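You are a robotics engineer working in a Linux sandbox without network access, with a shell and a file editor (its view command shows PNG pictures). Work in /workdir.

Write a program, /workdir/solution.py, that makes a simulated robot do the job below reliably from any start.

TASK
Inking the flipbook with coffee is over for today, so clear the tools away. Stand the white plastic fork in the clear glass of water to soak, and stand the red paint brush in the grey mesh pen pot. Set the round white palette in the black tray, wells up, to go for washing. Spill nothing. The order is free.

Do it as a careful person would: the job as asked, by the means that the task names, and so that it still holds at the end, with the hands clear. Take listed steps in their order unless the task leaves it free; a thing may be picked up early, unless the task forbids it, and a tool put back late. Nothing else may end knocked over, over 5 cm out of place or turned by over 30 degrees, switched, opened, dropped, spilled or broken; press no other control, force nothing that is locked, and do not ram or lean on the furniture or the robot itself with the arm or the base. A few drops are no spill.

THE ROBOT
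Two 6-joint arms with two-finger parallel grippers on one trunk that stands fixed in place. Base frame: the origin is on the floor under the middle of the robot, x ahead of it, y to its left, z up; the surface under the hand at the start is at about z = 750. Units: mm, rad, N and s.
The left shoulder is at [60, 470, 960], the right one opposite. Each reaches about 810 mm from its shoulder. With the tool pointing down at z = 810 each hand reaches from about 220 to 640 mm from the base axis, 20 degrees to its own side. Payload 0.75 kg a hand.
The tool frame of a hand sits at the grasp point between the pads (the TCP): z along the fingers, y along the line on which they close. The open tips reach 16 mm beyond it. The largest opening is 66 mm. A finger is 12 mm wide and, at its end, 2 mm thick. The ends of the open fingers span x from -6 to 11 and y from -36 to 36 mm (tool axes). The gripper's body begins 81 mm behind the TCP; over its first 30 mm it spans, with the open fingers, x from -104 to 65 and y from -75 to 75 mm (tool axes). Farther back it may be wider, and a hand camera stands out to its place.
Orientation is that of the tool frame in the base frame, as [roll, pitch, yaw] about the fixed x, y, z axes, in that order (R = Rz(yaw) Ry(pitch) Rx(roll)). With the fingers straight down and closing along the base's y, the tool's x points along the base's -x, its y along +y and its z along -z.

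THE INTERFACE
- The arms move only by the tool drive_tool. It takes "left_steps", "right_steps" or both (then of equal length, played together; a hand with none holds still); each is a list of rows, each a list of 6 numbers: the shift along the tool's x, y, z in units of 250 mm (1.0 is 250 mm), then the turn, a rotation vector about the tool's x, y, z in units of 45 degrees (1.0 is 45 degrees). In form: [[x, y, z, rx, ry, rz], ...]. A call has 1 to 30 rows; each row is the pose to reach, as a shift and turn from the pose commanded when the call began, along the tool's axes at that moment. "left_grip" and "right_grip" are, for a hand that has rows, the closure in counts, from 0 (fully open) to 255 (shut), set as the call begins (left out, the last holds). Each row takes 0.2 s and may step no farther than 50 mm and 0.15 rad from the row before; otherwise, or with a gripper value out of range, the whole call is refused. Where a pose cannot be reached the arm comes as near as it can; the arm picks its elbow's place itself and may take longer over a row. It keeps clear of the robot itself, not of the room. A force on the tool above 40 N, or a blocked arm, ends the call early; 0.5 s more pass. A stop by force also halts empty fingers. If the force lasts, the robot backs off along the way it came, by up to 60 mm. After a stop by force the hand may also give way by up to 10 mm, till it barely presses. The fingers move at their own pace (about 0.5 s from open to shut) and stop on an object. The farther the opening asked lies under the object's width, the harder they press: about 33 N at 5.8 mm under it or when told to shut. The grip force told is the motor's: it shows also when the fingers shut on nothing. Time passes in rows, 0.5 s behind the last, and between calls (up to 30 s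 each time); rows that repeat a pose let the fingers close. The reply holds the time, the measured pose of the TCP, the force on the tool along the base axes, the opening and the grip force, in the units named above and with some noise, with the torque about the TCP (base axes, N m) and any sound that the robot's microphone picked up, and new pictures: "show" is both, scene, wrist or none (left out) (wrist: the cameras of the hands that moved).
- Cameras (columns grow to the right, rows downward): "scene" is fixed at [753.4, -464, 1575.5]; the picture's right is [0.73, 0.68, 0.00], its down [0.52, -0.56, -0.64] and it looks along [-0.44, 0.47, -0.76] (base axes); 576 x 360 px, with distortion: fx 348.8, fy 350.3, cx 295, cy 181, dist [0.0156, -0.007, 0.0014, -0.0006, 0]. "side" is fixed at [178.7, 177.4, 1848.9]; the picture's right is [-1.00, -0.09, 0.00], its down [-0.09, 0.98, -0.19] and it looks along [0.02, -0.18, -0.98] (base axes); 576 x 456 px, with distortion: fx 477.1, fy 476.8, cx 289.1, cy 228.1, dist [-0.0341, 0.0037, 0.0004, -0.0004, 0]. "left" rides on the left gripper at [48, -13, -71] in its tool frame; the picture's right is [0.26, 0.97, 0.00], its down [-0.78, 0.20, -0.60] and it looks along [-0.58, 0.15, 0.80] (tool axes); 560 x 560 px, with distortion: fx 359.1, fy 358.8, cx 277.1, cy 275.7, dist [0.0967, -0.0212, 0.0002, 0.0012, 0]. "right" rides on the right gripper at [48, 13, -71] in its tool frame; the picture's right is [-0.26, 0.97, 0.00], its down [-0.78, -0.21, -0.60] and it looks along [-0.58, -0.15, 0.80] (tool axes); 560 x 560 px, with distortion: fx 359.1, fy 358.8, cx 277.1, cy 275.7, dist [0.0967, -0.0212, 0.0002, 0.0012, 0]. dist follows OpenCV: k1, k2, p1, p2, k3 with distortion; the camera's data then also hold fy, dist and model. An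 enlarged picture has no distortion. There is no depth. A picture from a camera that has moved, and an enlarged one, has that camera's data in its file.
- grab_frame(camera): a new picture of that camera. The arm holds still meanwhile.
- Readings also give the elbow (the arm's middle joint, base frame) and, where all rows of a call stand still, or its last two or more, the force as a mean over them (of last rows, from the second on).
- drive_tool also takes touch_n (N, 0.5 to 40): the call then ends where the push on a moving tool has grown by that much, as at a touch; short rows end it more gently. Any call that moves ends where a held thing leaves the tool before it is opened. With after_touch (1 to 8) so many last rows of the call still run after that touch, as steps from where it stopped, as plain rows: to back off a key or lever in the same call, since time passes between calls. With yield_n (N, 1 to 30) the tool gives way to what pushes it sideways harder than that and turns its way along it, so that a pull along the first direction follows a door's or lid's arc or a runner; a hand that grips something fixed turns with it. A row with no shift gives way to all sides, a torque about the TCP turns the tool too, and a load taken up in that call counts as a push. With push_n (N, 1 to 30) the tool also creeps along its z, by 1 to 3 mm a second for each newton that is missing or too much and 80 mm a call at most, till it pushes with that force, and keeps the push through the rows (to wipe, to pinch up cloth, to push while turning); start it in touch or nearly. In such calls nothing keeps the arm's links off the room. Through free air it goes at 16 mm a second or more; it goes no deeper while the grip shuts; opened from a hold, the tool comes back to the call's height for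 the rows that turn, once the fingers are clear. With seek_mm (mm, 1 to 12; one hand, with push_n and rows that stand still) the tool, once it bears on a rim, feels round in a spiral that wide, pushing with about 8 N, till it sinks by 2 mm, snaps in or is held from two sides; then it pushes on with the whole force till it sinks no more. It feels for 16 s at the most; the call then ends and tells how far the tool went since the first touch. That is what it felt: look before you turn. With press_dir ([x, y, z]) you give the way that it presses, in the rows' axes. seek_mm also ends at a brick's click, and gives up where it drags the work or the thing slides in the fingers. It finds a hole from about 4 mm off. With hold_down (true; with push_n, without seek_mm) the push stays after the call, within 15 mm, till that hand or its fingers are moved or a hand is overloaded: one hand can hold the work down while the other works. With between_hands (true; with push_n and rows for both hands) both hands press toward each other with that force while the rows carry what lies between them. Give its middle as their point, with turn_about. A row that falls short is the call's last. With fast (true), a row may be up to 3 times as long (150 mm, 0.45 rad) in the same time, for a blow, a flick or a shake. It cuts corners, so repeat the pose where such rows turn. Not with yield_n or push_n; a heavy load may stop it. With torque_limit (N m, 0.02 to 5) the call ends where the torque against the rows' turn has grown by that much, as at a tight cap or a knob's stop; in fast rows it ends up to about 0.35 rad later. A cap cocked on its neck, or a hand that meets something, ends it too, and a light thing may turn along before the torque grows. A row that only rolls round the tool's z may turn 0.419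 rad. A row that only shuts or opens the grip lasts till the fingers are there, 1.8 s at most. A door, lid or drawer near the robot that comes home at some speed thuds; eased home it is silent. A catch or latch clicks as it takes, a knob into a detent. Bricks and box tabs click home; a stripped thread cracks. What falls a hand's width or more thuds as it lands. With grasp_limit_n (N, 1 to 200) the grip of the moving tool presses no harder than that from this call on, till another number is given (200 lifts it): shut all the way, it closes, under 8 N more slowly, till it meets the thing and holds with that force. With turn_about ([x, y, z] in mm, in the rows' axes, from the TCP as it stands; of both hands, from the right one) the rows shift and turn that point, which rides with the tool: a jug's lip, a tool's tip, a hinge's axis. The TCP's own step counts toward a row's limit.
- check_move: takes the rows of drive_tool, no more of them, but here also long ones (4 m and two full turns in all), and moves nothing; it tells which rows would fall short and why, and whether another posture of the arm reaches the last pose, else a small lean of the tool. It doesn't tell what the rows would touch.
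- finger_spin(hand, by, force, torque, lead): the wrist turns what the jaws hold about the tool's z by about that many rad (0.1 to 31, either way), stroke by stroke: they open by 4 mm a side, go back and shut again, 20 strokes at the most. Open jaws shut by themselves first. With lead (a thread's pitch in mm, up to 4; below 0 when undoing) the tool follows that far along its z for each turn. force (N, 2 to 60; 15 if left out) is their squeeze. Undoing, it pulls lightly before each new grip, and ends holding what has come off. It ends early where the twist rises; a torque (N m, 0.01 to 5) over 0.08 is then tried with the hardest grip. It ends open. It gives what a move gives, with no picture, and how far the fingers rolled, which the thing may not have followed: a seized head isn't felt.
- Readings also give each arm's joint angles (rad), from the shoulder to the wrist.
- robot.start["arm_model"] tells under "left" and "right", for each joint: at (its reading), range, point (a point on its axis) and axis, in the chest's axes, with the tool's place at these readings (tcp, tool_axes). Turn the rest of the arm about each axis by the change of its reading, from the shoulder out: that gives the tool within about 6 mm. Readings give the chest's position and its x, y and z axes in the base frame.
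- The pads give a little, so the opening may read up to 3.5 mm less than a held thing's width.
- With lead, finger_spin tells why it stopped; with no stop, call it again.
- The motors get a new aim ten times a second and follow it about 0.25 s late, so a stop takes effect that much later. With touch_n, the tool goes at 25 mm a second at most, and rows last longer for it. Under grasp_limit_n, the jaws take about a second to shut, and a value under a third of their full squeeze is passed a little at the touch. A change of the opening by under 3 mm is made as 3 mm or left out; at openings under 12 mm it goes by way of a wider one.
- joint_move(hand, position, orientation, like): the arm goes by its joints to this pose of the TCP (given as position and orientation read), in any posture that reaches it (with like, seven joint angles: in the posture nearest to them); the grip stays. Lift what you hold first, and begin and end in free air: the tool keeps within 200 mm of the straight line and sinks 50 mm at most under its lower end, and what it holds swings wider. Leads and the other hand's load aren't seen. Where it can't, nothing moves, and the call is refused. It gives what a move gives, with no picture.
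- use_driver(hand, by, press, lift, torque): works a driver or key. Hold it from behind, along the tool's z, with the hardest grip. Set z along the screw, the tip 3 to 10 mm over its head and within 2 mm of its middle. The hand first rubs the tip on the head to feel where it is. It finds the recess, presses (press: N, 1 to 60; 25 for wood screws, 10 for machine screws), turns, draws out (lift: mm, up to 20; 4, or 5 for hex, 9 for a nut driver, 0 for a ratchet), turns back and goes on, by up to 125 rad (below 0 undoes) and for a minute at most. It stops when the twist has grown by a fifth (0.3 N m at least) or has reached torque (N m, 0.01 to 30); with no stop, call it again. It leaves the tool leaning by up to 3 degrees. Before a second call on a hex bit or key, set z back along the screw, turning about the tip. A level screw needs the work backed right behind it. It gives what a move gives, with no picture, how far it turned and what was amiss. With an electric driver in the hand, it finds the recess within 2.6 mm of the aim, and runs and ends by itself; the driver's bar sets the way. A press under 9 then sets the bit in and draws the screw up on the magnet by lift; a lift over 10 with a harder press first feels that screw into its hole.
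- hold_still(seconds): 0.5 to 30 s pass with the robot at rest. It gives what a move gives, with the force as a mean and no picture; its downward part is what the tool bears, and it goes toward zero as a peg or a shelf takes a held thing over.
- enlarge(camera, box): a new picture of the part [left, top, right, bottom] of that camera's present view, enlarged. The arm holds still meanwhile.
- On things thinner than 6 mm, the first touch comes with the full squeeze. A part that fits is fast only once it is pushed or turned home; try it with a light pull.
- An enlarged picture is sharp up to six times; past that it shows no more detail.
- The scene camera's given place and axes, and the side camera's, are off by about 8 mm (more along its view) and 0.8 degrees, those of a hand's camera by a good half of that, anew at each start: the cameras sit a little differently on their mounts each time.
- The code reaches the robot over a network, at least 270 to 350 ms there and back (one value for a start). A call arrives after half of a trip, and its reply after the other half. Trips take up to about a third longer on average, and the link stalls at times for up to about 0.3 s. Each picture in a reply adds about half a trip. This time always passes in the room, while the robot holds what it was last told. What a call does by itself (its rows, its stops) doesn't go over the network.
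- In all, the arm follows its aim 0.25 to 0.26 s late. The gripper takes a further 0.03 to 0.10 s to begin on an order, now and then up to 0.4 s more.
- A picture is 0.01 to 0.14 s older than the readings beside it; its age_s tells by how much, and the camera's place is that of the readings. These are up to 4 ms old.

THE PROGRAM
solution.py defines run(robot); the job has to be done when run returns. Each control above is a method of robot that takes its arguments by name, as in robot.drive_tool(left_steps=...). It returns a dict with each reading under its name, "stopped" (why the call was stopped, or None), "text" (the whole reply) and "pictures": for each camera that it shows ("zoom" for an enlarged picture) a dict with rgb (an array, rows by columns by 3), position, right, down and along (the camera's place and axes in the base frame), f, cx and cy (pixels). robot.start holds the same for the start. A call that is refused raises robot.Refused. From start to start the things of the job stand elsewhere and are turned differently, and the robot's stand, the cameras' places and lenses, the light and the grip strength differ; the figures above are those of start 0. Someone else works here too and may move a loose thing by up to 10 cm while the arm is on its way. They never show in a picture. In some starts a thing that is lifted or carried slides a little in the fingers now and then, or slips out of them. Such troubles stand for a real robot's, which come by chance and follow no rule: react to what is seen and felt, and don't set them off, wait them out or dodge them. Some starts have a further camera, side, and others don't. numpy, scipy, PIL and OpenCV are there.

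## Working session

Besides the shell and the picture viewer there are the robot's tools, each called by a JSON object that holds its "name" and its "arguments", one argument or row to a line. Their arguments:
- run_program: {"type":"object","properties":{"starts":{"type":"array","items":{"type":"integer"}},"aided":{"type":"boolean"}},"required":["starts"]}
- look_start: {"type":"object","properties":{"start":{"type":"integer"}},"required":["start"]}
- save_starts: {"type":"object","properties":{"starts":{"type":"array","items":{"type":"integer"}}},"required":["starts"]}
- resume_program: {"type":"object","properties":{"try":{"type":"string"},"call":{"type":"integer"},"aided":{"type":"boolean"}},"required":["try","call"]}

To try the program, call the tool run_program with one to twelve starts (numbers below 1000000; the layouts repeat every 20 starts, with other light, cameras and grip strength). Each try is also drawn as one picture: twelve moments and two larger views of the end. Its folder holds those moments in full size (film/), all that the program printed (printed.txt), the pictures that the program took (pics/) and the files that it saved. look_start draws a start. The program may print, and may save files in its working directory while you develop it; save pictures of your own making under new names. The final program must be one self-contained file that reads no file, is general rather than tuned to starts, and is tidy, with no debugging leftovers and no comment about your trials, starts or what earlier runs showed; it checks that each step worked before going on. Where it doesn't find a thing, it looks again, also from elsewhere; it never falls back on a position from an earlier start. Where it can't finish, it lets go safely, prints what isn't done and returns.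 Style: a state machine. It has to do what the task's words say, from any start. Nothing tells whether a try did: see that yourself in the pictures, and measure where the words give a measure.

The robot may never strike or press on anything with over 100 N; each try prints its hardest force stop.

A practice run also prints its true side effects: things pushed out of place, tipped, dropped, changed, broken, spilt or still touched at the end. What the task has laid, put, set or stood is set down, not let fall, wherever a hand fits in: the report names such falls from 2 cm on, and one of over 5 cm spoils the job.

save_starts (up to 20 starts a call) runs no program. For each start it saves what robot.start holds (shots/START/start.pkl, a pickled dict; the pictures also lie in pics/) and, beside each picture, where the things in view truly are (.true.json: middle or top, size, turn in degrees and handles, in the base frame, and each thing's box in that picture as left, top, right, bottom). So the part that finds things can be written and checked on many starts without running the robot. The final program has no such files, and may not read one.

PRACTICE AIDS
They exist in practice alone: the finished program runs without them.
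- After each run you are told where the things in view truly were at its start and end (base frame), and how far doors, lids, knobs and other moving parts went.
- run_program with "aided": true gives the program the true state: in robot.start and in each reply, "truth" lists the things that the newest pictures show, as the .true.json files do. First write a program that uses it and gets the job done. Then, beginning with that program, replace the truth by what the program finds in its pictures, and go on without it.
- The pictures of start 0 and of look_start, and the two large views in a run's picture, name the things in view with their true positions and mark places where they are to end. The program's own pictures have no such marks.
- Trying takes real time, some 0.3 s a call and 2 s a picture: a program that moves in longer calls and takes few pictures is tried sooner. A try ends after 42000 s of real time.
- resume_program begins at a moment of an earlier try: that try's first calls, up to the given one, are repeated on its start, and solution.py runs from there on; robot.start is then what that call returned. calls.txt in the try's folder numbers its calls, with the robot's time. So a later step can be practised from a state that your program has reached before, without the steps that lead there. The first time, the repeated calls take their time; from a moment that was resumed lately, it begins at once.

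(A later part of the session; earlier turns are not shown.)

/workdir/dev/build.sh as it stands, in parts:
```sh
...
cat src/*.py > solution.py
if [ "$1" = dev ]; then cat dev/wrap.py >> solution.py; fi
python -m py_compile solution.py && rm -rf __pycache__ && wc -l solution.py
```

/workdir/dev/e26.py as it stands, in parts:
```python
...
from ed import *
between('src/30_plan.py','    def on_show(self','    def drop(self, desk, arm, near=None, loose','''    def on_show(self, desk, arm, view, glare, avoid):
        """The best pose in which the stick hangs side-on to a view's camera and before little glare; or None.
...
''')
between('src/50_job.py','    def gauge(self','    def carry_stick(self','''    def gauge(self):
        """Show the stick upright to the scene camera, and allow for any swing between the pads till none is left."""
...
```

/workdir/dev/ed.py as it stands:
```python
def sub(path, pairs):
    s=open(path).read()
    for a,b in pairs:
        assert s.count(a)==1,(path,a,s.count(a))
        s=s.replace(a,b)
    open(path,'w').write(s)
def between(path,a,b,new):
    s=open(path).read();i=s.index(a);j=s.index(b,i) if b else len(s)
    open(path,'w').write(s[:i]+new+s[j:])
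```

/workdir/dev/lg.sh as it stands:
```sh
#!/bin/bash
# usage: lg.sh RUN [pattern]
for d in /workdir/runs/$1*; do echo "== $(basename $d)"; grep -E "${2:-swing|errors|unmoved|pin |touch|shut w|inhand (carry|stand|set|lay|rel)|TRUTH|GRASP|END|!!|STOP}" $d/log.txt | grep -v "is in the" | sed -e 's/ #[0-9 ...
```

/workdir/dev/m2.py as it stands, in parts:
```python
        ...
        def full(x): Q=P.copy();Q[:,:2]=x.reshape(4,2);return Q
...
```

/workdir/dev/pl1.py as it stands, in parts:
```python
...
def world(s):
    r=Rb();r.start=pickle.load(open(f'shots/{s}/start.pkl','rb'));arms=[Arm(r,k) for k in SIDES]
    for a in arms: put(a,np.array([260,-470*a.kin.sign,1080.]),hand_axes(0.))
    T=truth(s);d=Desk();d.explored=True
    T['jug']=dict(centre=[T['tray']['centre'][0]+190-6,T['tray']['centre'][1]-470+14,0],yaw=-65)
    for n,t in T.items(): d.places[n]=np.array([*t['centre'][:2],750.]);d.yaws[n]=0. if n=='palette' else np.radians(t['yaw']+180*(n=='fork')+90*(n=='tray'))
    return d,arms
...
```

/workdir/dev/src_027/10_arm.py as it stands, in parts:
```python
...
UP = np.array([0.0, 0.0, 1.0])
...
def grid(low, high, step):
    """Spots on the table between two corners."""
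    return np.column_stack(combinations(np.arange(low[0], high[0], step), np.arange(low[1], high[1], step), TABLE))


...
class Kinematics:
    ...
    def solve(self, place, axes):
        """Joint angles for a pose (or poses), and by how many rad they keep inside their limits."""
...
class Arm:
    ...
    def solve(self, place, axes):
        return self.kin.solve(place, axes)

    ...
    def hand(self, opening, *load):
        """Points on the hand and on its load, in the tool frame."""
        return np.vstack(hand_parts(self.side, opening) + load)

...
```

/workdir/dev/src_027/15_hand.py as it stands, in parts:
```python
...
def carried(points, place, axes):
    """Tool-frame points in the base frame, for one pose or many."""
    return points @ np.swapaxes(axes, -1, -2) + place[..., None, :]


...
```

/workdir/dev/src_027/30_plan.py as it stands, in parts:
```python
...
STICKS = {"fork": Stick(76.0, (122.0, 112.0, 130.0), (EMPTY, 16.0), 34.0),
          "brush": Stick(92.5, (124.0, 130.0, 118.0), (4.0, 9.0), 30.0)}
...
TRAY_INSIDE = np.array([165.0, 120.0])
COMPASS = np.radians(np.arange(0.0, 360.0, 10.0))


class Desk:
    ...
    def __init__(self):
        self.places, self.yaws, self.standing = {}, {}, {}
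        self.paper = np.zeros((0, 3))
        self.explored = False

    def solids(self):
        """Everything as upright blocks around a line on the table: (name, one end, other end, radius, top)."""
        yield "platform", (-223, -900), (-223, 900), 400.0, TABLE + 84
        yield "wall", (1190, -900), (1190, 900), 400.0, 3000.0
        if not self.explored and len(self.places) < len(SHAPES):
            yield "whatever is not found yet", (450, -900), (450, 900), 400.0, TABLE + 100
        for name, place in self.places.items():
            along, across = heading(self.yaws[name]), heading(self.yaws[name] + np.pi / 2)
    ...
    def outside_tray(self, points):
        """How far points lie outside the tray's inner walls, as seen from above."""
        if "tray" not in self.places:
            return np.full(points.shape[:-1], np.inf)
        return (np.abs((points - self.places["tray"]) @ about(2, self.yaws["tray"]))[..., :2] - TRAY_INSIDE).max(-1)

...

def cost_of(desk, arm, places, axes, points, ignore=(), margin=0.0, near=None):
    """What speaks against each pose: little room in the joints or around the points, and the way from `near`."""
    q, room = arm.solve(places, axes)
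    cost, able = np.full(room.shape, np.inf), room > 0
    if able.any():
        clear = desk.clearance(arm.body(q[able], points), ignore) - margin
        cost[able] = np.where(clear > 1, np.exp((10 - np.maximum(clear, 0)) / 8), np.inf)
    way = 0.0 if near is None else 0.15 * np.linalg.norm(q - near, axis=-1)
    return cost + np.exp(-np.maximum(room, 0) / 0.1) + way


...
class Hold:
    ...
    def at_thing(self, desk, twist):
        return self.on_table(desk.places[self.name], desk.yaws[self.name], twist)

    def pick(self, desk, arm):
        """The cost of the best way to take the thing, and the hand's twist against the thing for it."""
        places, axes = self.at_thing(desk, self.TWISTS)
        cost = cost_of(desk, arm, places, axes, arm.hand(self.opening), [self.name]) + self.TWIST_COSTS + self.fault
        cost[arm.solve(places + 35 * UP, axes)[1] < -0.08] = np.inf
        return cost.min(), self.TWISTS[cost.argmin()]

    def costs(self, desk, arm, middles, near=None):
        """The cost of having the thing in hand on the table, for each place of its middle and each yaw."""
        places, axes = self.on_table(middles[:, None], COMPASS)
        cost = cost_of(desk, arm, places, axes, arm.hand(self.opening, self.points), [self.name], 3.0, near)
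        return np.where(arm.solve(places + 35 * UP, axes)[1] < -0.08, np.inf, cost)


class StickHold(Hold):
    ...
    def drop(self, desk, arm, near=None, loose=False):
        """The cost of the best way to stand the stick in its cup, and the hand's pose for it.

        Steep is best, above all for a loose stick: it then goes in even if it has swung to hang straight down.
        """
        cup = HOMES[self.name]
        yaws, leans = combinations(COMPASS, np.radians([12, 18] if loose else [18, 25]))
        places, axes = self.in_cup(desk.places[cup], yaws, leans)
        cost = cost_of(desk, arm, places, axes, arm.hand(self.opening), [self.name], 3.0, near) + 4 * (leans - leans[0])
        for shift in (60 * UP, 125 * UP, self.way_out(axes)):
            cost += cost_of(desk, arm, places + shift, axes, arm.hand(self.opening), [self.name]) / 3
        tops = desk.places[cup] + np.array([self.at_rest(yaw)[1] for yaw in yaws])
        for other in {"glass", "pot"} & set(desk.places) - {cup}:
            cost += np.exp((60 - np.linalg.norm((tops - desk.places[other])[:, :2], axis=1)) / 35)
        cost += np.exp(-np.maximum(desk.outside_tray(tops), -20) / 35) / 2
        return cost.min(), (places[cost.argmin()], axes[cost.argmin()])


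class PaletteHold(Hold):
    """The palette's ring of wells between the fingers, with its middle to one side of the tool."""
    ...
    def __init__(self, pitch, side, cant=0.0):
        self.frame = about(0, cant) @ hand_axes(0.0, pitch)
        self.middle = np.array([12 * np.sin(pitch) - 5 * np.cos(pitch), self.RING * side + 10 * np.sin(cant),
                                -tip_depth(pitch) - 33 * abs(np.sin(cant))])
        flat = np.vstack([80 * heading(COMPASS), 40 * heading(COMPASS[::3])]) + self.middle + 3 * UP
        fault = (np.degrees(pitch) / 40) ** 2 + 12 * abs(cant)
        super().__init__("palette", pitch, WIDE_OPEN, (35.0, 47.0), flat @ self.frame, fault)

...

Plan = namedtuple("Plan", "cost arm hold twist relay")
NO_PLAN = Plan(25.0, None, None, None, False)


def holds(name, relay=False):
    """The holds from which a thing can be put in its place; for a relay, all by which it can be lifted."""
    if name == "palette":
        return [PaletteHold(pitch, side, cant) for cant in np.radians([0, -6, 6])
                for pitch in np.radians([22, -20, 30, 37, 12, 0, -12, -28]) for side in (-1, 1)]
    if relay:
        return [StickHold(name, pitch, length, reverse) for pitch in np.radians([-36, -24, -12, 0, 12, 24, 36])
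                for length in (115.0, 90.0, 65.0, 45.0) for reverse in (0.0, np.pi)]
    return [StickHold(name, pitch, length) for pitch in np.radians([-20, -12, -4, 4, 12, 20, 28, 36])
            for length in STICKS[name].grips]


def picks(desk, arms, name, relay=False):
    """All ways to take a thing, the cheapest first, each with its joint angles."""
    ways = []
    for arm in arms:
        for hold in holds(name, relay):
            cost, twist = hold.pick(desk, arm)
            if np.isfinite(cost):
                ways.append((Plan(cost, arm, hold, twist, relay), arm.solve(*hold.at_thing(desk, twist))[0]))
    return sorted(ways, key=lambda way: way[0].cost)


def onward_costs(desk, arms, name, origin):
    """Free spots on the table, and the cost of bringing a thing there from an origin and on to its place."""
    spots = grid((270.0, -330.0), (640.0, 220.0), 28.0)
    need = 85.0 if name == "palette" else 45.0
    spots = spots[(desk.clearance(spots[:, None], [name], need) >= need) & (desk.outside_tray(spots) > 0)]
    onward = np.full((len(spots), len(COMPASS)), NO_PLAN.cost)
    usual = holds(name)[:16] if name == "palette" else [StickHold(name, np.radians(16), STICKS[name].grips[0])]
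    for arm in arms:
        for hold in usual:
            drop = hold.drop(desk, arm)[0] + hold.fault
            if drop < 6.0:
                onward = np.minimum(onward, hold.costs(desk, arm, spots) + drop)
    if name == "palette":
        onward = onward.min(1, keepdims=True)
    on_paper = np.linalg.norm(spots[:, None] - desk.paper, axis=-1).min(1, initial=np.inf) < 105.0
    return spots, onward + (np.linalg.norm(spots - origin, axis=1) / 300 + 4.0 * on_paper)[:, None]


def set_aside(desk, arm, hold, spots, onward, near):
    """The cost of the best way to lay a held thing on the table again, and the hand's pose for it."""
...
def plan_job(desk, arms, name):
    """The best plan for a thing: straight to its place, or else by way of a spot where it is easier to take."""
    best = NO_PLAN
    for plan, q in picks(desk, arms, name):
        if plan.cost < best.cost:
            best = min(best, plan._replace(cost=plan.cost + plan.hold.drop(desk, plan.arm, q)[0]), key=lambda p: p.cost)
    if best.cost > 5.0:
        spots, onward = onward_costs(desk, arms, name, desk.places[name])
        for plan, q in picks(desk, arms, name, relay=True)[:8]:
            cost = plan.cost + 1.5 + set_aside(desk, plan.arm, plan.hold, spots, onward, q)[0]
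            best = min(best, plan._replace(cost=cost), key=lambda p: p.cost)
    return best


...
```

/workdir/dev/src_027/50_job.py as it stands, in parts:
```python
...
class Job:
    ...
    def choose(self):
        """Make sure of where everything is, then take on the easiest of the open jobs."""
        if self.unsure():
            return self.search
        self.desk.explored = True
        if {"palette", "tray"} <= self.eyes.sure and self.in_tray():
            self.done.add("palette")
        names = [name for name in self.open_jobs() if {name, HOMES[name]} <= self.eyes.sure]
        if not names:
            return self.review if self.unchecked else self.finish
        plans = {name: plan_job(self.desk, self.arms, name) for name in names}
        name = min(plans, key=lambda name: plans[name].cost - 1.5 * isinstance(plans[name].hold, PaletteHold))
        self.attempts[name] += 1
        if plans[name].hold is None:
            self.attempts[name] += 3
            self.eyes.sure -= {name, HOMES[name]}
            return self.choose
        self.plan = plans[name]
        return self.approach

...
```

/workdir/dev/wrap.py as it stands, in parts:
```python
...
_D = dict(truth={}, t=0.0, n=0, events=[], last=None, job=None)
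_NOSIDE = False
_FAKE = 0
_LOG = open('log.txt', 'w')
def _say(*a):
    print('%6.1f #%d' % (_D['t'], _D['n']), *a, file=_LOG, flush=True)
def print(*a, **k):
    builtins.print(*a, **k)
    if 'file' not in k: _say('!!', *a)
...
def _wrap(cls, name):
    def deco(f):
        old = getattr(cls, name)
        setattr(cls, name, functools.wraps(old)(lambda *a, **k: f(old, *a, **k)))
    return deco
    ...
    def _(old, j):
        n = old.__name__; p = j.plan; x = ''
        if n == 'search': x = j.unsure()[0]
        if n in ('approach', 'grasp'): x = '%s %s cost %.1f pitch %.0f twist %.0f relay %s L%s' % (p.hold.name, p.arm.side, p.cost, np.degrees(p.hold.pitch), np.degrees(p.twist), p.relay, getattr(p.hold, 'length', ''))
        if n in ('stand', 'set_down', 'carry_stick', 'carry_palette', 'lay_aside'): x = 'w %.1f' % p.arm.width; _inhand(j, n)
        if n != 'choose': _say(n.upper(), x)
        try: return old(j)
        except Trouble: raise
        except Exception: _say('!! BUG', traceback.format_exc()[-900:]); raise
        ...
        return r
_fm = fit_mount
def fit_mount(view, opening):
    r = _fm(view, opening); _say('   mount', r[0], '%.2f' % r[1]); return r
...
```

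```bash
cd /workdir && python - <<'EOF'
import sys; sys.path.insert(0,'dev')
from ed import *
sub('src/30_plan.py',[
("COMPASS = np.radians(np.arange(0.0, 360.0, 10.0))\n",
 "COMPASS = np.radians(np.arange(0.0, 360.0, 10.0))\nSLACK = 0.15  # how much of the joints' spare room may be used up as a last resort\n"),
("""        self.paper = np.zeros((0, 3))
        self.explored = False
""","""        self.paper = np.zeros((0, 3))
        self.kept_free = None
        self.explored = False

    def without(self, names):
        other = copy(self)
        other.places = {name: place for name, place in self.places.items() if name not in names}
        other.explored = True
        return other
"""),
("""def cost_of(desk, arm, places, axes, points, ignore=(), margin=0.0, near=None):""",
 """def cost_of(desk, arm, places, axes, points, ignore=(), margin=0.0, near=None, slack=0.0):"""),
("np.full(room.shape, np.inf), room > 0\n","np.full(room.shape, np.inf), room > -slack\n"),
("    return cost + np.exp(-np.maximum(room, 0) / 0.1) + way\n","    return cost + np.where(room > 0, np.exp(-np.abs(room) / 0.1), 5 - 50 * room) + way\n"),
("""        cost = cost_of(desk, arm, places, axes, arm.hand(self.opening), [self.name]) + self.TWIST_COSTS + self.fault
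        cost[arm.solve(places + 35 * UP, axes)[1] < -0.08] = np.inf
        return cost.min(), self.TWISTS[cost.argmin()]
""","""        cost = cost_of(desk, arm, places, axes, arm.hand(self.opening), [self.name], slack=SLACK) + self.TWIST_COSTS
        cost[arm.solve(places + 35 * UP, axes)[1] < -SLACK] = np.inf
        return cost.min() + self.fault, self.TWISTS[cost.argmin()]
"""),
("""[self.name], 3.0, near)
        return np.where(arm.solve(places + 35 * UP, axes)[1] < -0.08, np.inf, cost)
""","""[self.name], 3.0, near, SLACK)
        return np.where(arm.solve(places + 35 * UP, axes)[1] < -SLACK, np.inf, cost)
"""),
("""        cost += np.exp(-np.maximum(desk.outside_tray(tops), -20) / 35) / 2
""","""        if desk.kept_free:
            cost += np.exp((120 - np.linalg.norm((tops - desk.kept_free)[:, :2], axis=1)) / 35)
        cost += np.exp(-np.maximum(desk.outside_tray(tops), -20) / 35) / 2
"""),
("        fault = (np.degrees(pitch) / 40) ** 2 + 12 * abs(cant)\n","        fault = (np.degrees(pitch) / 40) ** 2 + 12 * abs(cant) + 3 * (np.degrees(pitch) > 40)\n"),
("""Plan = namedtuple("Plan", "cost arm hold twist relay")
NO_PLAN = Plan(25.0, None, None, None, False)
""","""# `relay` is the spot where the thing is first laid aside, if any.
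Plan = namedtuple("Plan", "cost arm hold twist relay", defaults=[None] * 4)
NO_PLAN = Plan(25.0)
"""),
("[22, -20, 30, 37, 12, 0, -12, -28]","[22, -20, 30, 37, 12, 0, -12, -28, 44]"),
("Plan(cost, arm, hold, twist, relay), arm.solve","Plan(cost, arm, hold, twist), arm.solve"),
("grid((270.0, -330.0), (640.0, 220.0), 28.0)","grid((264.0, -330.0), (640.0, 220.0), 22.0 if name == \"palette\" else 28.0)"),
("""            cost = plan.cost + 1.5 + set_aside(desk, plan.arm, plan.hold, spots, onward, q)[0]
            best = min(best, plan._replace(cost=cost), key=lambda p: p.cost)
    return best
""","""            cost, pose = set_aside(desk, plan.arm, plan.hold, spots, onward, q)
            if plan.cost + 1.5 + cost < best.cost:
                spot = tuple(carried(plan.hold.points, *pose).mean(0))
                best = plan._replace(cost=plan.cost + 1.5 + cost, relay=spot)
    return best


def next_plan(desk, arms, names):
    \"\"\"Which of these things to take on next, and the plan for it.

    Standing sticks narrow the room, so the palette goes first unless a lying one is in its way; the spot where it is
    to be laid aside is then kept free.
    \"\"\"
    desk.kept_free = None
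    if "palette" in names:
        plan = plan_job(desk, arms, "palette")
        ideal = plan_job(desk.without(STICKS), arms, "palette") if plan.cost > 3.0 and len(names) > 1 else plan
        if plan.cost < ideal.cost + 0.5:
            return "palette", plan
        desk.kept_free = ideal.relay
    return min(((name, plan_job(desk, arms, name)) for name in names if name in STICKS), key=lambda job: job[1].cost)
"""),
])
sub('src/50_job.py',[
("""        plans = {name: plan_job(self.desk, self.arms, name) for name in names}
        name = min(plans, key=lambda name: plans[name].cost - 1.5 * isinstance(plans[name].hold, PaletteHold))
        self.attempts[name] += 1
        if plans[name].hold is None:
""","""        name, plan = next_plan(self.desk, self.arms, names)
        self.attempts[name] += 1
        if plan.hold is None:
"""),
("        self.plan = plans[name]\n","        self.plan = plan\n"),
("Make sure of where everything is, then take on the easiest of the open jobs.","Make sure of where everything is, then take on one of the open jobs."),
])
sub('dev/wrap.py',[("np.degrees(p.twist), p.relay, getattr","np.degrees(p.twist), p.relay and np.array(p.relay[:2]).round() is not None and '%.0f,%.0f' % p.relay[:2], getattr")])
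sub('dev/wrap.py',[("p.relay and np.array(p.relay[:2]).round() is not None and ","p.relay and ")])
EOF
sed -i 's/relay False\/\//relay None\/\//' dev/lg.sh
export OMP_NUM_THREADS=1 OPENBLAS_NUM_THREADS=1
(timeout 570 python dev/mc1.py 0 3 > /tmp/mc_b0.txt 2>&1 & timeout 570 python dev/mc1.py 7 3 > /tmp/mc_b1.txt 2>&1; wait); cat /tmp/mc_b?.txt | cut -c1-3 | sort | uniq -c; head -20 /tmp/mc_b0.txt | cut -c1-150;  echo; cat /tmp/mc_b?.txt | awk '$4>7' | sort -k2,2n | cut -c1-170
```

```text
      1 BAD
    119 ok 
ok   0  0 4.8  | pR 4.8r[484.   0.] | p 1.3l | f 1.1r | b 2.7r 8s
ok   1  0 2.5  | p 2.5r | b 2.0r | f 2.0r 1s
ok   2  0 2.3  | p 2.3l | b 0.8r | f 1.8l 1s
ok   3  0 2.8  | p 2.8l | f 0.8r | b 1.8r 1s
ok   4  0 4.5  | f 1.8r | pR 4.5r[484. -22.] (p->[480. -69.]) | p 2.7l | b 2.7r 10s
ok   5  0 1.7  (p->[632. 122.]) | p 1.5l | f 1.4l | b 1.7r 1s
ok   6  0 2.9  | p 2.3l | b 1.7r | f 2.9r 0s
ok   7  0 3.9  (b->[ 401. -224.]) | b 1.6r | f 3.9r | pR 3.7r[484.  22.] | p 0.7l 22s
ok   8  0 4.6  (p->[596. -38.]) | b 0.9r | f 1.6l | pR 4.6r[506.  22.] | p 1.2l 14s
ok   9  0 3.6  (p->[545. -65.]) | f 1.8l | pR 3.6r[484. -44.] | p 1.3l | b 2.4r 12s
ok  10  0 8.1  (p->[594. -46.]) | pR 8.1r[ 286. -132.] | p 1.2l | b 1.5r | fR 4.0r[ 460. -218.] | f 0.7r 12s
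ok  11  0 2.0  | p 2.0l | b 1.3r | f 1.5l 1s
ok  12  0 4.5  | b 0.7r | f 0.8r | pR 4.5r[440. -22.] (p->[ 455. -116.]) | p 3.3l 16s
ok  13  0 5.0  | b 1.2r | f 1.6l | pR 5.0r[484. -22.] | p 1.4l 15s
ok  14  0 4.0  | f 1.7r | pR 4.0r[418. -22.] | p 0.7l | b 2.8r 9s
ok  15  0 11.6  (p->[614.   9.]) | p 11.6l | b 0.9r | f 1.2l 6s
ok  16  0 3.3  | p 1.8l | b 1.5r | f 3.3l 1s
ok  17  0 1.5  | p 1.5r | f 1.2r | b 0.9r 1s
ok  18  0 7.0  | p 1.1l | b 1.4r (f->[505.  68.]) | fR 7.0l[320. 202.] | f 0.7l 5s
ok  19  0 1.9  | p 1.9l | b 1.1r | f 1.8r 1s

BAD  6  8 25.0  (p->[658. -10.]) FAIL ['fork', 'brush', 'palette'] 4s
ok   6  2 7.2  (p->[615.   9.]) | p 7.2l | b 1.8r | f 3.1r 5s
ok   6  9 13.4  (p->[623.  -4.]) | p 13.4l | b 2.0r | f 4.5r 8s
ok  10  0 8.1  (p->[594. -46.]) | pR 8.1r[ 286. -132.] | p 1.2l | b 1.5r | fR 4.0r[ 460. -218.] | f 0.7r 12s
ok  10  1 9.0  (p->[ 648. -129.]) | pR 9.0r[264. -88.] | p 0.6l | b 1.5r | fR 4.0r[ 432. -246.] | f 0.7r 12s
ok  10  2 8.1  | pR 8.1r[ 286. -132.] | p 1.3l | b 1.7r | fR 3.9r[ 432. -246.] | f 0.7r 9s
ok  15  0 11.6  (p->[614.   9.]) | p 11.6l | b 0.9r | f 1.2l 6s
ok  15  8 13.2  (p->[619. -21.]) | pR 13.2r[528.  22.] | p 1.0l | b 1.0r | f 1.9l 9s
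ok  18  2 7.9  | p 0.9l | b 1.4r (f->[447.  98.]) | fR 7.9l[320. 146.] | f 0.8l 6s
```

```bash
cd /workdir && python - <<'EOF'
import sys; sys.path.insert(0,'dev')
from ed import *
sub('src/30_plan.py',[("grid((264.0, -330.0)","grid((270.0, -330.0)")])
sub('dev/wrap.py',[("_FAKE = 0\n","_FAKE = 0\n_FORCE = True\n"),
("_fm = fit_mount\n","""if _FORCE:
    _holds = holds
    def holds(name, relay=False):
        j = _D['job']; all_ = _holds(name, relay)
        if name != 'palette' or j.attempts['palette'] > 2: return all_
        if 'mode' not in _D:
            y = j.desk.places['palette'][1]; arm = j.arms[0]
            if y > 60: _D['mode'] = [PaletteHold(np.radians(44), s) for s in (-1, 1)]
            else:
                for p in range(37, 0, -1):
                    hs = [PaletteHold(np.radians(p), s) for s in (-1, 1)]
                    room = max(arm.solve(*h.at_thing(j.desk, COMPASS))[1].max() for h in hs)
                    if room < -0.10: break
                _D['mode'] = hs; _say('FORCE stretch pitch', p, 'room', room)
        return _D['mode']
    @_wrap(Job, 'open_jobs')
    def _(old, j): return [n for n in old(j) if n == 'palette']
_fm = fit_mount
""")])
EOF
cat > /tmp/q.py <<'EOF'
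import sys; sys.path.insert(0,'/workdir/dev')
from pl1 import *
for s in range(20):
    d,arms=world(s); print(s,d.places['palette'][:2],[round(float(np.linalg.norm((d.places['palette']-a.kin.shoulder)[:2]))) for a in arms],end=' | ')
EOF
python /tmp/q.py; dev/build.sh dev
```

```text
0 [579. -25.] [717, 684] | 1 [590. -55.] [746, 673] | 2 [640.  96.] [690, 810] | 3 [590.  45.] [679, 739] | 4 [553. -57.] [722, 643] | 5 [624. 172.] [638, 854] | 6 [634.  79.] [695, 794] | 7 [566. -34.] [714, 668] | 8 [579.  25.] [684, 717] | 9 [549.  15.] [668, 689] | 10 [621. -91.] [793, 677] | 11 [590.  45.] [679, 739] | 12 [605. -53.] [756, 686] | 13 [597. -33.] [736, 692] | 14 [573. -37.] [721, 671] | 15 [592.  65.] [669, 755] | 16 [606.  53.] [687, 756] | 17 [ 617. -197.] [869, 620] | 18 [640. 195.] [642, 882] | 19 [590.  46.] [679, 740] | 1819 solution.py
```

{"name": "run_program", "arguments": {
  "starts": [222,246,235,228,231,236],
  "aided": true
}}

```text
start 222: the program ran to its end; ended at 377 s after 110 calls; force stops 0; side effects: none; picture: runs/028_start222/film.png
truly, at the start (base frame, mm): stained plastic fork middle [492.0, 63.0, 756.0], turned 91.0 degrees; rinsing glass middle [327.0, 90.0, 796.0], turned 170.0 degrees; paint palette middle [640.0, 95.0, 757.0], turned -90.0 degrees; card tray top [420.0, 310.0, 754.0], turned -90.0 degrees; paint brush middle [450.0, -31.0, 753.0], turned 89.0 degrees; pen pot middle [325.0, -212.0, 799.0], turned -149.0 degrees; card tray middle [420.0, 310.0, 782.0], turned -90.0 degrees; small coffee jug middle [610.0, -160.0, 790.0], turned -65.0 degrees; paper napkin middle [520.0, -300.0, 750.0], its own corners [[443.0, -250.0, 750.0], [470.0, -377.0, 750.0], [597.0, -350.0, 751.0], [570.0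, -223.0, 751.0]], 100% lying open
truly, at the end (base frame, mm): stained plastic fork middle [492.0, 63.0, 756.0], turned 91.0 degrees; rinsing glass middle [327.0, 90.0, 796.0], turned 170.0 degrees; paint palette middle [469.0, 297.0, 761.0], turned -130.0 degrees; card tray top [420.0, 310.0, 754.0], turned -90.0 degrees; paint brush middle [450.0, -31.0, 753.0], turned 89.0 degrees; pen pot middle [325.0, -212.0, 799.0], turned -149.0 degrees; card tray middle [420.0, 310.0, 783.0], turned -90.0 degrees; pencil middle [400.0, 662.0, 754.0], turned -90.0 degrees
truly, parts that move: desk fan vanes turns from 0 (shut) to 180 (open) degrees: 0 at the start, 0 to 0 on the way, 0 at the end; dial turns from 0 (shut) to 355 (open) degrees: 0 at the start, 0 to 0 on the way, 0 at the end; key lamp switch turns from -8 (shut) to 8 (open) degrees: 8 at the start, 8 to 8 on the way, 8 at the end; desk fan speed dial turns from 0 (shut) to 120 (open) degrees: 0 at the start, 0 to 0 on the way, 0 at the end; light pad power key slides from 0 (shut) to 2 (open) mm: -0 at the start, -0 to -0 on the way, -0 at the end
Not done: the fork is not in the glass.
Not done: the brush is not in the pot.
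The palette is in the tray.

start 246: the program ran to its end; ended at 435 s after 138 calls; force stops 0; side effects: none; picture: runs/028_start246/film.png
truly, at the start (base frame, mm): stained plastic fork middle [505.0, 40.0, 756.0], turned -86.0 degrees; rinsing glass middle [234.0, 107.0, 796.0], turned 107.0 degrees; paint palette middle [634.0, 79.0, 757.0], turned -82.0 degrees; card tray top [420.0, 310.0, 754.0], turned -90.0 degrees; paint brush middle [453.0, -104.0, 753.0], turned -102.0 degrees; pen pot middle [238.0, -35.0, 799.0], turned -170.0 degrees; card tray middle [420.0, 310.0, 782.0], turned -90.0 degrees; small coffee jug middle [610.0, -160.0, 790.0], turned -65.0 degrees; paper napkin middle [520.0, -300.0, 750.0], its own corners [[443.0, -250.0, 750.0], [470.0, -377.0, 750.0], [597.0, -350.0, 751.0], [570.0, -223.0, 751.0]], 100% lying open
truly, at the end (base frame, mm): stained plastic fork middle [505.0, 40.0, 756.0], turned -86.0 degrees; rinsing glass middle [234.0, 107.0, 796.0], turned 107.0 degrees; paint palette middle [470.0, 295.0, 761.0], turned -104.0 degrees; card tray top [420.0, 310.0, 754.0], turned -90.0 degrees; paint brush middle [453.0, -104.0, 753.0], turned -102.0 degrees; pen pot middle [238.0, -35.0, 799.0], turned -170.0 degrees; card tray middle [420.0, 310.0, 783.0], turned -90.0 degrees; pencil middle [400.0, 662.0, 754.0], turned -90.0 degrees
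truly, parts that move: desk fan vanes turns from 0 (shut) to 180 (open) degrees: 0 at the start, 0 to 0 on the way, 0 at the end; key lamp switch turns from -8 (shut) to 8 (open) degrees: 8 at the start, 8 to 8 on the way, 8 at the end; dial turns from 0 (shut) to 355 (open) degrees: 0 at the start, 0 to 0 on the way, 0 at the end; desk fan speed dial turns from 0 (shut) to 120 (open) degrees: 0 at the start, 0 to 0 on the way, 0 at the end; light pad power key slides from 0 (shut) to 2 (open) mm: -0 at the start, -0 to -0 on the way, -0 at the end
In 'grasp': the left arm stopped: stopped in row 8 (left hand): the held thing left the tool; the commanded pose is now the measured one.
Not done: the fork is not in the glass.
Not done: the brush is not in the pot.
The palette is in the tray.

start 235: the program ran to its end; ended at 776 s after 211 calls; force stops 0; side effects: paint palette was let fall 3 cm into its place; picture: runs/028_start235/film.png
truly, at the start (base frame, mm): stained plastic fork middle [404.0, 80.0, 756.0], turned -142.0 degrees; rinsing glass middle [246.0, 89.0, 796.0], turned 102.0 degrees; paint palette middle [592.0, 65.0, 757.0], turned 81.0 degrees; card tray top [370.0, 310.0, 754.0], turned -90.0 degrees; paint brush middle [382.0, -158.0, 753.0], turned -102.0 degrees; pen pot middle [266.0, -173.0, 799.0], turned -149.0 degrees; small coffee jug middle [560.0, -160.0, 790.0], turned -65.0 degrees; card tray middle [370.0, 310.0, 782.0], turned -90.0 degrees; paper napkin middle [470.0, -300.0, 750.0], its own corners [[393.0, -250.0, 750.0], [420.0, -377.0, 750.0], [547.0, -350.0, 751.0], [520.0, -223.0, 751.0]], 100% lying open
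truly, at the end (base frame, mm): stained plastic fork middle [404.0, 80.0, 756.0], turned -142.0 degrees; rinsing glass middle [246.0, 89.0, 796.0], turned 102.0 degrees; paint palette middle [532.0, 197.0, 822.0], turned 75.0 degrees; card tray top [370.0, 310.0, 754.0], turned -90.0 degrees; paint brush middle [382.0, -158.0, 753.0], turned -102.0 degrees; pen pot middle [266.0, -173.0, 799.0], turned -149.0 degrees; card tray middle [370.0, 310.0, 783.0], turned -90.0 degrees; pencil middle [350.0, 662.0, 754.0], turned -90.0 degrees; half-inked card middle [520.0, 550.0, 759.0], its own corners [[472.0, 626.0, 759.0], [472.0, 474.0, 759.0], [568.0, 474.0, 759.0], [568.0, 626.0, 759.0]], 100% lying open; paper napkin middle [470.0, -300.0, 750.0], its own corners [[393.0, -250.0, 750.0], [420.0, -377.0, 750.0], [547.0, -350.0, 751.0], [520.0, -223.0, 751.0]], 100% lying open; light pad middle [525.0, 570.0, 754.0], turned -90.0 degrees; wrapped pack of cards middle [560.0, -440.0, 762.0], turned -10.0 degrees
truly, parts that move: light pad power key slides from 0 (shut) to 2 (open) mm: -0 at the start, -0 to -0 on the way, -0 at the end; desk fan vanes turns from 0 (shut) to 180 (open) degrees: 0 at the start, -1.4 to 0 on the way, -1.4 at the end; desk fan speed dial turns from 0 (shut) to 120 (open) degrees: 0 at the start, 0 to 0 on the way, 0 at the end; key lamp switch turns from -8 (shut) to 8 (open) degrees: 8 at the start, 8 to 8 on the way, 8 at the end; dial turns from 0 (shut) to 355 (open) degrees: 0 at the start, 0 to 0 on the way, 0 at the end; green clip tab turns from 0 (shut) to 32 (open) degrees: -0 at the start, -0 to -0 on the way, -0 at the end
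In 'carry_palette': the left arm stopped: stopped in row 27 (left hand): the held thing left the tool; the commanded pose is now the measured one.
Not done: the fork is not in the glass.
Not done: the brush is not in the pot.
Not done: the palette is not in the tray.

start 228: the program ran to its end; ended at 500 s after 168 calls; force stops 0; side effects: none; picture: runs/028_start228/film.png
truly, at the start (base frame, mm): stained plastic fork middle [446.0, 8.0, 756.0], turned 101.0 degrees; rinsing glass middle [295.0, 30.0, 796.0], turned -130.0 degrees; paint palette middle [579.0, 25.0, 757.0], turned 99.0 degrees; card tray top [370.0, 260.0, 754.0], turned -90.0 degrees; paint brush middle [393.0, -239.0, 753.0], turned 172.0 degrees; pen pot middle [371.0, -146.0, 799.0], turned 107.0 degrees; card tray middle [370.0, 260.0, 782.0], turned -90.0 degrees; finished card middle [606.0, 237.0, 750.0], its own corners [[557.0, 313.0, 750.0], [558.0, 161.0, 750.0], [655.0, 162.0, 750.0], [653.0, 314.0, 750.0]], 100% lying open; small coffee jug middle [560.0, -210.0, 790.0], turned -65.0 degrees
truly, at the end (base frame, mm): stained plastic fork middle [446.0, 8.0, 756.0], turned 101.0 degrees; rinsing glass middle [295.0, 30.0, 796.0], turned -130.0 degrees; paint palette middle [417.0, 244.0, 761.0], turned 79.0 degrees; card tray top [370.0, 260.0, 754.0], turned -90.0 degrees; paint brush middle [393.0, -239.0, 753.0], turned 172.0 degrees; pen pot middle [371.0, -146.0, 799.0], turned 107.0 degrees; pencil middle [350.0, 612.0, 754.0], turned -90.0 degrees; card tray middle [370.0, 260.0, 783.0], turned -90.0 degrees; half-inked card middle [520.0, 500.0, 759.0], its own corners [[472.0, 576.0, 759.0], [472.0, 424.0, 759.0], [568.0, 424.0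, 759.0], [568.0, 576.0, 759.0]], 100% lying open; paper napkin middle [470.0, -350.0, 750.0], its own corners [[393.0, -300.0, 750.0], [420.0, -427.0, 750.0], [547.0, -400.0, 751.0], [520.0, -273.0, 751.0]], 100% lying open; light pad middle [525.0, 520.0, 754.0], turned -90.0 degrees; wrapped pack of cards middle [560.0, -490.0, 762.0], turned -10.0 degrees; eraser middle [470.0, 690.0, 755.0], turned -20.0 degrees
truly, parts that move: light pad power key slides from 0 (shut) to 2 (open) mm: -0 at the start, -0 to -0 on the way, -0 at the end; desk fan vanes turns from 0 (shut) to 180 (open) degrees: 0 at the start, 0 to 0 on the way, 0 at the end; key lamp switch turns from -8 (shut) to 8 (open) degrees: 8 at the start, 8 to 8 on the way, 8 at the end; dial turns from 0 (shut) to 355 (open) degrees: 0 at the start, 0 to 0 on the way, 0 at the end
In 'grasp': the palette is not held well.
Not done: the fork is not in the glass.
Not done: the brush is not in the pot.
The palette is in the tray.

start 231: the program ran to its end; ended at 515 s after 170 calls; force stops 3, the hardest at 40 N; side effects: none; picture: runs/028_start231/film.png
truly, at the start (base frame, mm): stained plastic fork middle [391.0, 34.0, 756.0], turned 89.0 degrees; rinsing glass middle [258.0, -65.0, 796.0], turned -6.0 degrees; paint palette middle [590.0, 46.0, 757.0], turned -90.0 degrees; card tray top [370.0, 260.0, 754.0], turned -90.0 degrees; paint brush middle [566.0, -76.0, 753.0], turned 8.0 degrees; pen pot middle [320.0, -187.0, 799.0], turned 121.0 degrees; small coffee jug middle [560.0, -210.0, 790.0], turned -65.0 degrees; paper napkin middle [470.0, -350.0, 750.0], its own corners [[393.0, -300.0, 750.0], [420.0, -427.0, 750.0], [547.0, -400.0, 751.0],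 [520.0, -273.0, 751.0]], 100% lying open; card tray middle [370.0, 260.0, 782.0], turned -90.0 degrees; wrapped pack of cards middle [560.0, -490.0, 762.0], turned -10.0 degrees
truly, at the end (base frame, mm): stained plastic fork middle [391.0, 34.0, 756.0], turned 89.0 degrees; rinsing glass middle [258.0, -65.0, 796.0], turned -6.0 degrees; paint palette middle [420.0, 257.0, 761.0], turned -70.0 degrees; card tray top [370.0, 260.0, 754.0], turned -90.0 degrees; paint brush middle [566.0, -76.0, 753.0], turned 8.0 degrees; pen pot middle [320.0, -187.0, 799.0], turned 121.0 degrees; pencil middle [350.0, 612.0, 754.0], turned -90.0 degrees; card tray middle [370.0, 260.0, 783.0], turned -90.0 degrees; paper napkin middle [470.0, -350.0, 750.0], its own corners [[393.0, -300.0, 750.0], [420.0, -427.0, 750.0], [547.0, -400.0, 751.0], [520.0, -273.0, 751.0]], 100% lying open; half-inked card middle [520.0, 500.0, 759.0], its own corners [[472.0, 576.0, 759.0], [472.0, 424.0, 759.0], [568.0, 424.0, 759.0], [568.0, 576.0, 759.0]], 100% lying open; light pad middle [525.0, 520.0, 754.0], turned -90.0 degrees; wrapped pack of cards middle [560.0, -490.0, 762.0], turned -10.0 degrees
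truly, parts that move: light pad power key slides from 0 (shut) to 2 (open) mm: -0 at the start, -0 to -0 on the way, -0 at the end; desk fan vanes turns from 0 (shut) to 180 (open) degrees: 0 at the start, 0 to 0 on the way, 0 at the end; desk fan speed dial turns from 0 (shut) to 120 (open) degrees: 0 at the start, 0 to 0 on the way, 0 at the end; dial turns from 0 (shut) to 355 (open) degrees: 0 at the start, 0 to 0 on the way, 0 at the end; green clip tab turns from 0 (shut) to 32 (open) degrees: -0 at the start, -0 to -0 on the way, -0 at the end
In 'carry_palette': the left arm stopped: stopped in row 2 (left hand): the force on the tool passed its limit at 40 N (the readings are from after the stop); the commanded pose is now the measured one.
In 'lay_aside': the left arm stopped: stopped in row 3 (left hand): the force on the tool passed its limit at 40 N (the readings are from after the stop); the commanded pose is now the measured one.
In 'lay_aside': the left arm stopped: stopped in row 3 (left hand): the force on the tool passed its limit at 40 N (the readings are from after the stop); the commanded pose is now the measured one.
Not done: the fork is not in the glass.
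Not done: the brush is not in the pot.
The palette is in the tray.

start 236: the program ran to its end; ended at 442 s after 133 calls; force stops 0; side effects: none; picture: runs/028_start236/film.png
truly, at the start (base frame, mm): stained plastic fork middle [447.0, 79.0, 756.0], turned -96.0 degrees; rinsing glass middle [234.0, 92.0, 796.0], turned 162.0 degrees; paint palette middle [606.0, 53.0, 757.0], turned -86.0 degrees; card tray top [420.0, 310.0, 754.0], turned -90.0 degrees; paint brush middle [438.0, -235.0, 753.0], turned -128.0 degrees; pen pot middle [349.0, -64.0, 799.0], turned -159.0 degrees; card tray middle [420.0, 310.0, 782.0], turned -90.0 degrees
truly, at the end (base frame, mm): stained plastic fork middle [447.0, 79.0, 756.0], turned -96.0 degrees; rinsing glass middle [234.0, 92.0, 796.0], turned 162.0 degrees; paint palette middle [463.0, 314.0, 761.0], turned -13.0 degrees; card tray top [415.0, 313.0, 754.0], turned -90.0 degrees; paint brush middle [438.0, -235.0, 753.0], turned -128.0 degrees; pen pot middle [349.0, -64.0, 799.0], turned -159.0 degrees; card tray middle [415.0, 313.0, 783.0], turned -90.0 degrees; pencil middle [400.0, 662.0, 754.0], turned -90.0 degrees
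truly, parts that move: desk fan vanes turns from 0 (shut) to 180 (open) degrees: 0 at the start, 0 to 0 on the way, 0 at the end; key lamp switch turns from -8 (shut) to 8 (open) degrees: 8 at the start, 8 to 8 on the way, 8 at the end; dial turns from 0 (shut) to 355 (open) degrees: 0 at the start, 0 to 0 on the way, 0 at the end; desk fan speed dial turns from 0 (shut) to 120 (open) degrees: 0 at the start, 0 to 0 on the way, 0 at the end; light pad power key slides from 0 (shut) to 2 (open) mm: -0 at the start, -0 to -0 on the way, -0 at the end
In 'approach': the palette is not under the hand.
Not done: the fork is not in the glass.
Not done: the brush is not in the pot.
The palette is in the tray.
```

```bash
cd /workdir && dev/lg.sh 028 "FORCE|APPROACH|touch|shut w|inhand|TRUTH|!! In|STOP|BUG|pin " 140
```

```text
== 028_start222
 261.1 APPROACH palette left cost 6.1 pitch 44 twist 320  L
 300.3 pin True [2. 1.] pal(5,-2)
 304.1 pin True [-1. -1.] pal(4,-3)
 312.6 touch dz 2.0 xy [ 1.4 -0.7] F [ 5.5 -4.1 5. ]
 315.6 shut w 41.8
 315.6 inhand shut palette [-4.3 3.6 1.9] tilt 0 yaw -90.0 
 318.0 inhand carry_palette palette [-5.3 4.4 1.3] tilt 1 yaw -90.0 
 334.4 inhand set_down palette [-3.5 5.2 1. ] tilt 2 yaw -130.0 
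 351.9 touch dz -1.0 xy [ 3.3 -1.3] F [-10.1 3.2 17.7]
== 028_start228
 269.3 FORCE stretch pitch 21 room -0.1081961325439795
 269.3 APPROACH palette left cost 11.4 pitch 21 twist 280  L
 307.0 pin True [ 0. -1.] pal(1,1)
 313.4 pin True [-1. 0.] pal(0,1)
 319.3 pin True [ 2. -4.] pal(2,-3)
 329.7 touch dz 3.9 xy [ 1.5 -1.6] F [ 4.3 -4. 3.4]
 332.9 TRUTH palette [579.0, 25.0, 757.0] @331 -> [586.0, 26.0, 757.0] yaw 99.0 tilt 0
 332.9 shut w 0.0
 332.9 inhand shut palette [ -0.3 8.8 -17.6] tilt 0 yaw 99.0 
 332.9 !! In 'grasp': the palette is not held well.
 389.9 APPROACH palette left cost 2.2 pitch 37 twist 290  L
 421.6 pin True [0. 0.] pal(1,2)
 426.5 pin True [ 0. -1.] pal(1,1)
 436.5 touch dz 1.7 xy [ 1.7 -1. ] F [-14.6 11.4 10.7]
 440.0 shut w 40.6
 440.0 inhand shut palette [-1.6 -2.6 1.9] tilt 0 yaw 99.0 
 442.2 inhand carry_palette palette [-1.2 -1.9 2.2] tilt 1 yaw 99.0 
 457.8 inhand set_down palette [-2.1 -1.5 1.8] tilt 1 yaw 79.0 
 476.7 touch dz -0.9 xy [ 1. -2.6] F [-9. 4.4 15.8]
== 028_start231
 318.0 FORCE stretch pitch 18 room -0.11497657669357636
 318.0 APPROACH palette left cost 12.0 pitch 18 twist 280  L
 355.0 pin True [-1. 1.] pal(-3,0)
 361.6 pin True [0. 0.] pal(-3,0)
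 372.3 touch dz 1.3 xy [ 2.6 -2.3] F [ 4.9 -4.5 9.3]
 375.5 shut w 40.5
 375.5 inhand shut palette [ 0.9 -0.1 -2. ] tilt 0 yaw -90.0 
 377.8 inhand carry_palette palette [ 0.7 1. -2.2] tilt 0 yaw -90.0 
 379.1 STOP stopped in row 2 (left hand): the force on the tool passed its limit at 40 N (the readings are from after the stop) None [528.9,
 379.1 !! In 'carry_palette': the left arm stopped: stopped in row 2 (left hand): the force on the tool passed its limit at 40 N (the readin
 379.1 inhand lay_aside palette [ 1.1 0.6 -1.3] tilt 1 yaw -90.0 
 380.7 STOP stopped in row 3 (left hand): the force on the tool passed its limit at 40 N (the readings are from after the stop) None [528.4,
 380.7 !! In 'lay_aside': the left arm stopped: stopped in row 3 (left hand): the force on the tool passed its limit at 40 N (the readings a
 380.7 inhand lay_aside palette [ 1.6 0.4 -1.4] tilt 1 yaw -90.0 
 382.2 STOP stopped in row 3 (left hand): the force on the tool passed its limit at 40 N (the readings are from after the stop) None [525.0,
 382.2 !! In 'lay_aside': the left arm stopped: stopped in row 3 (left hand): the force on the tool passed its limit at 40 N (the readings a
 382.2 inhand lay_aside palette [ 1.2 0.7 -1.2] tilt 1 yaw -90.0 
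 391.0 inhand set_down palette [ 1.7 0.2 -1.5] tilt 0 yaw -70.0 
 399.7 touch dz 2.2 xy [ 2. -1.3] F [-6.8 6.6 8. ]
 415.1 APPROACH palette left cost 1.4 pitch 18 twist 270  L
 431.4 pin True [ 1. -1.] pal(-1,-2)
 438.1 pin True [-2. 3.] pal(-3,1)
 451.3 touch dz 1.3 xy [ 2.2 -1. ] F [ 0.7 0.4 10.4]
 454.6 shut w 41.4
 454.6 inhand shut palette [ 1.5 -1.7 1.8] tilt 0 yaw -70.0 
 456.9 inhand carry_palette palette [ 1.2 -1.5 2.4] tilt 0 yaw -70.0 
 472.8 inhand set_down palette [ 1.3 -1.3 0.3] tilt 1 yaw -69.0 
 492.1 touch dz 0.5 xy [ 3.5 -2.5] F [-1.4 3.2 23.3]
== 028_start235
 239.9 APPROACH palette left cost 5.3 pitch 44 twist 290  L
 264.9 pin True [1. 0.] pal(5,2)
 271.3 pin True [-2. 1.] pal(3,3)
 281.4 touch dz 0.8 xy [ 1.3 -0.8] F [-8.6 6. 11.2]
 284.5 shut w 40.0
 284.5 inhand shut palette [-4.2 -1.6 0.7] tilt 0 yaw 83.0 
 286.8 inhand carry_palette palette [-4.5 -1.7 1.3] tilt 1 yaw 83.0 
 296.0 STOP stopped in row 27 (left hand): the held thing left the tool None [465.1, 209.7, 879.9] [-5.7 0.7 -1.7] w 0.0
 296.0 !! In 'carry_palette': the left arm stopped: stopped in row 27 (left hand): the held thing left the tool.
== 028_start236
 266.1 FORCE stretch pitch 23 room -0.110133410749321
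 266.1 APPROACH palette left cost 11.5 pitch 23 twist 290  L
 304.1 pin True [-1. 1.] pal(2,2)
 308.1 TRUTH palette [606.0, 53.0, 757.0] @306 -> [631.0, 4.0, 757.0] yaw -86.0 tilt 0
 310.8 pin False [0. 0.] pal(-23,51)
 310.8 !! In 'approach': the palette is not under the hand.
 342.3 APPROACH palette left cost 15.5 pitch 44 twist 350  L
 363.9 pin True [ 4. -1.] pal(7,-1)
 367.8 pin True [1. 2.] pal(8,1)
 377.9 touch dz 0.2 xy [ 0.3 -1.4] F [-10. 6.4 7.7]
 380.9 shut w 41.1
 380.9 inhand shut palette [-0.7 -1.6 5.3] tilt 0 yaw -82.0 
 383.3 inhand carry_palette palette [-0.8 -1.3 6.4] tilt 0 yaw -82.0 
 397.3 inhand set_down palette [-2.8 1.2 6.7] tilt 2 yaw -13.0 
 418.3 touch dz -4.8 xy [ 3.1 -1.5] F [-1.2 -3. 17.4]
== 028_start246
 279.8 APPROACH palette left cost 5.7 pitch 44 twist 300  L
 303.4 pin True [ 5. -3.] pal(2,-13)
 307.1 pin True [-3. 1.] pal(-1,-12)
 317.0 touch dz 1.1 xy [ 1.9 -1.2] F [-16.4 11.6 10.2]
 320.0 shut w 40.7
 320.0 inhand shut palette [ 1.2 10.9 2.2] tilt 0 yaw -83.0 
 322.9 STOP stopped in row 8 (left hand): the held thing left the tool None [574.9, 47.0, 788.3] [-12.7 8.1 0.8] w 0.0
 322.9 !! In 'grasp': the left arm stopped: stopped in row 8 (left hand): the held thing left the tool.
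 337.3 APPROACH palette left cost 5.7 pitch 44 twist 300  L
 359.9 pin True [0. 0.] pal(-3,-10)
 363.7 pin True [0. 0.] pal(-3,-10)
 373.4 touch dz 1.0 xy [ 1.9 -1.1] F [-9.8 6.9 9.7]
 376.4 shut w 41.0
 376.4 inhand shut palette [2.1 9.9 1.8] tilt 0 yaw -83.0 
 378.9 inhand carry_palette palette [ 1.8 10.1 1.3] tilt 2 yaw -83.0 
 393.8 inhand set_down palette [-1.8 9.6 -7.4] tilt 8 yaw -102.0 
 409.9 touch dz 1.4 xy [ 1.5 -1.5] F [-5.1 3.3 20.7]
```

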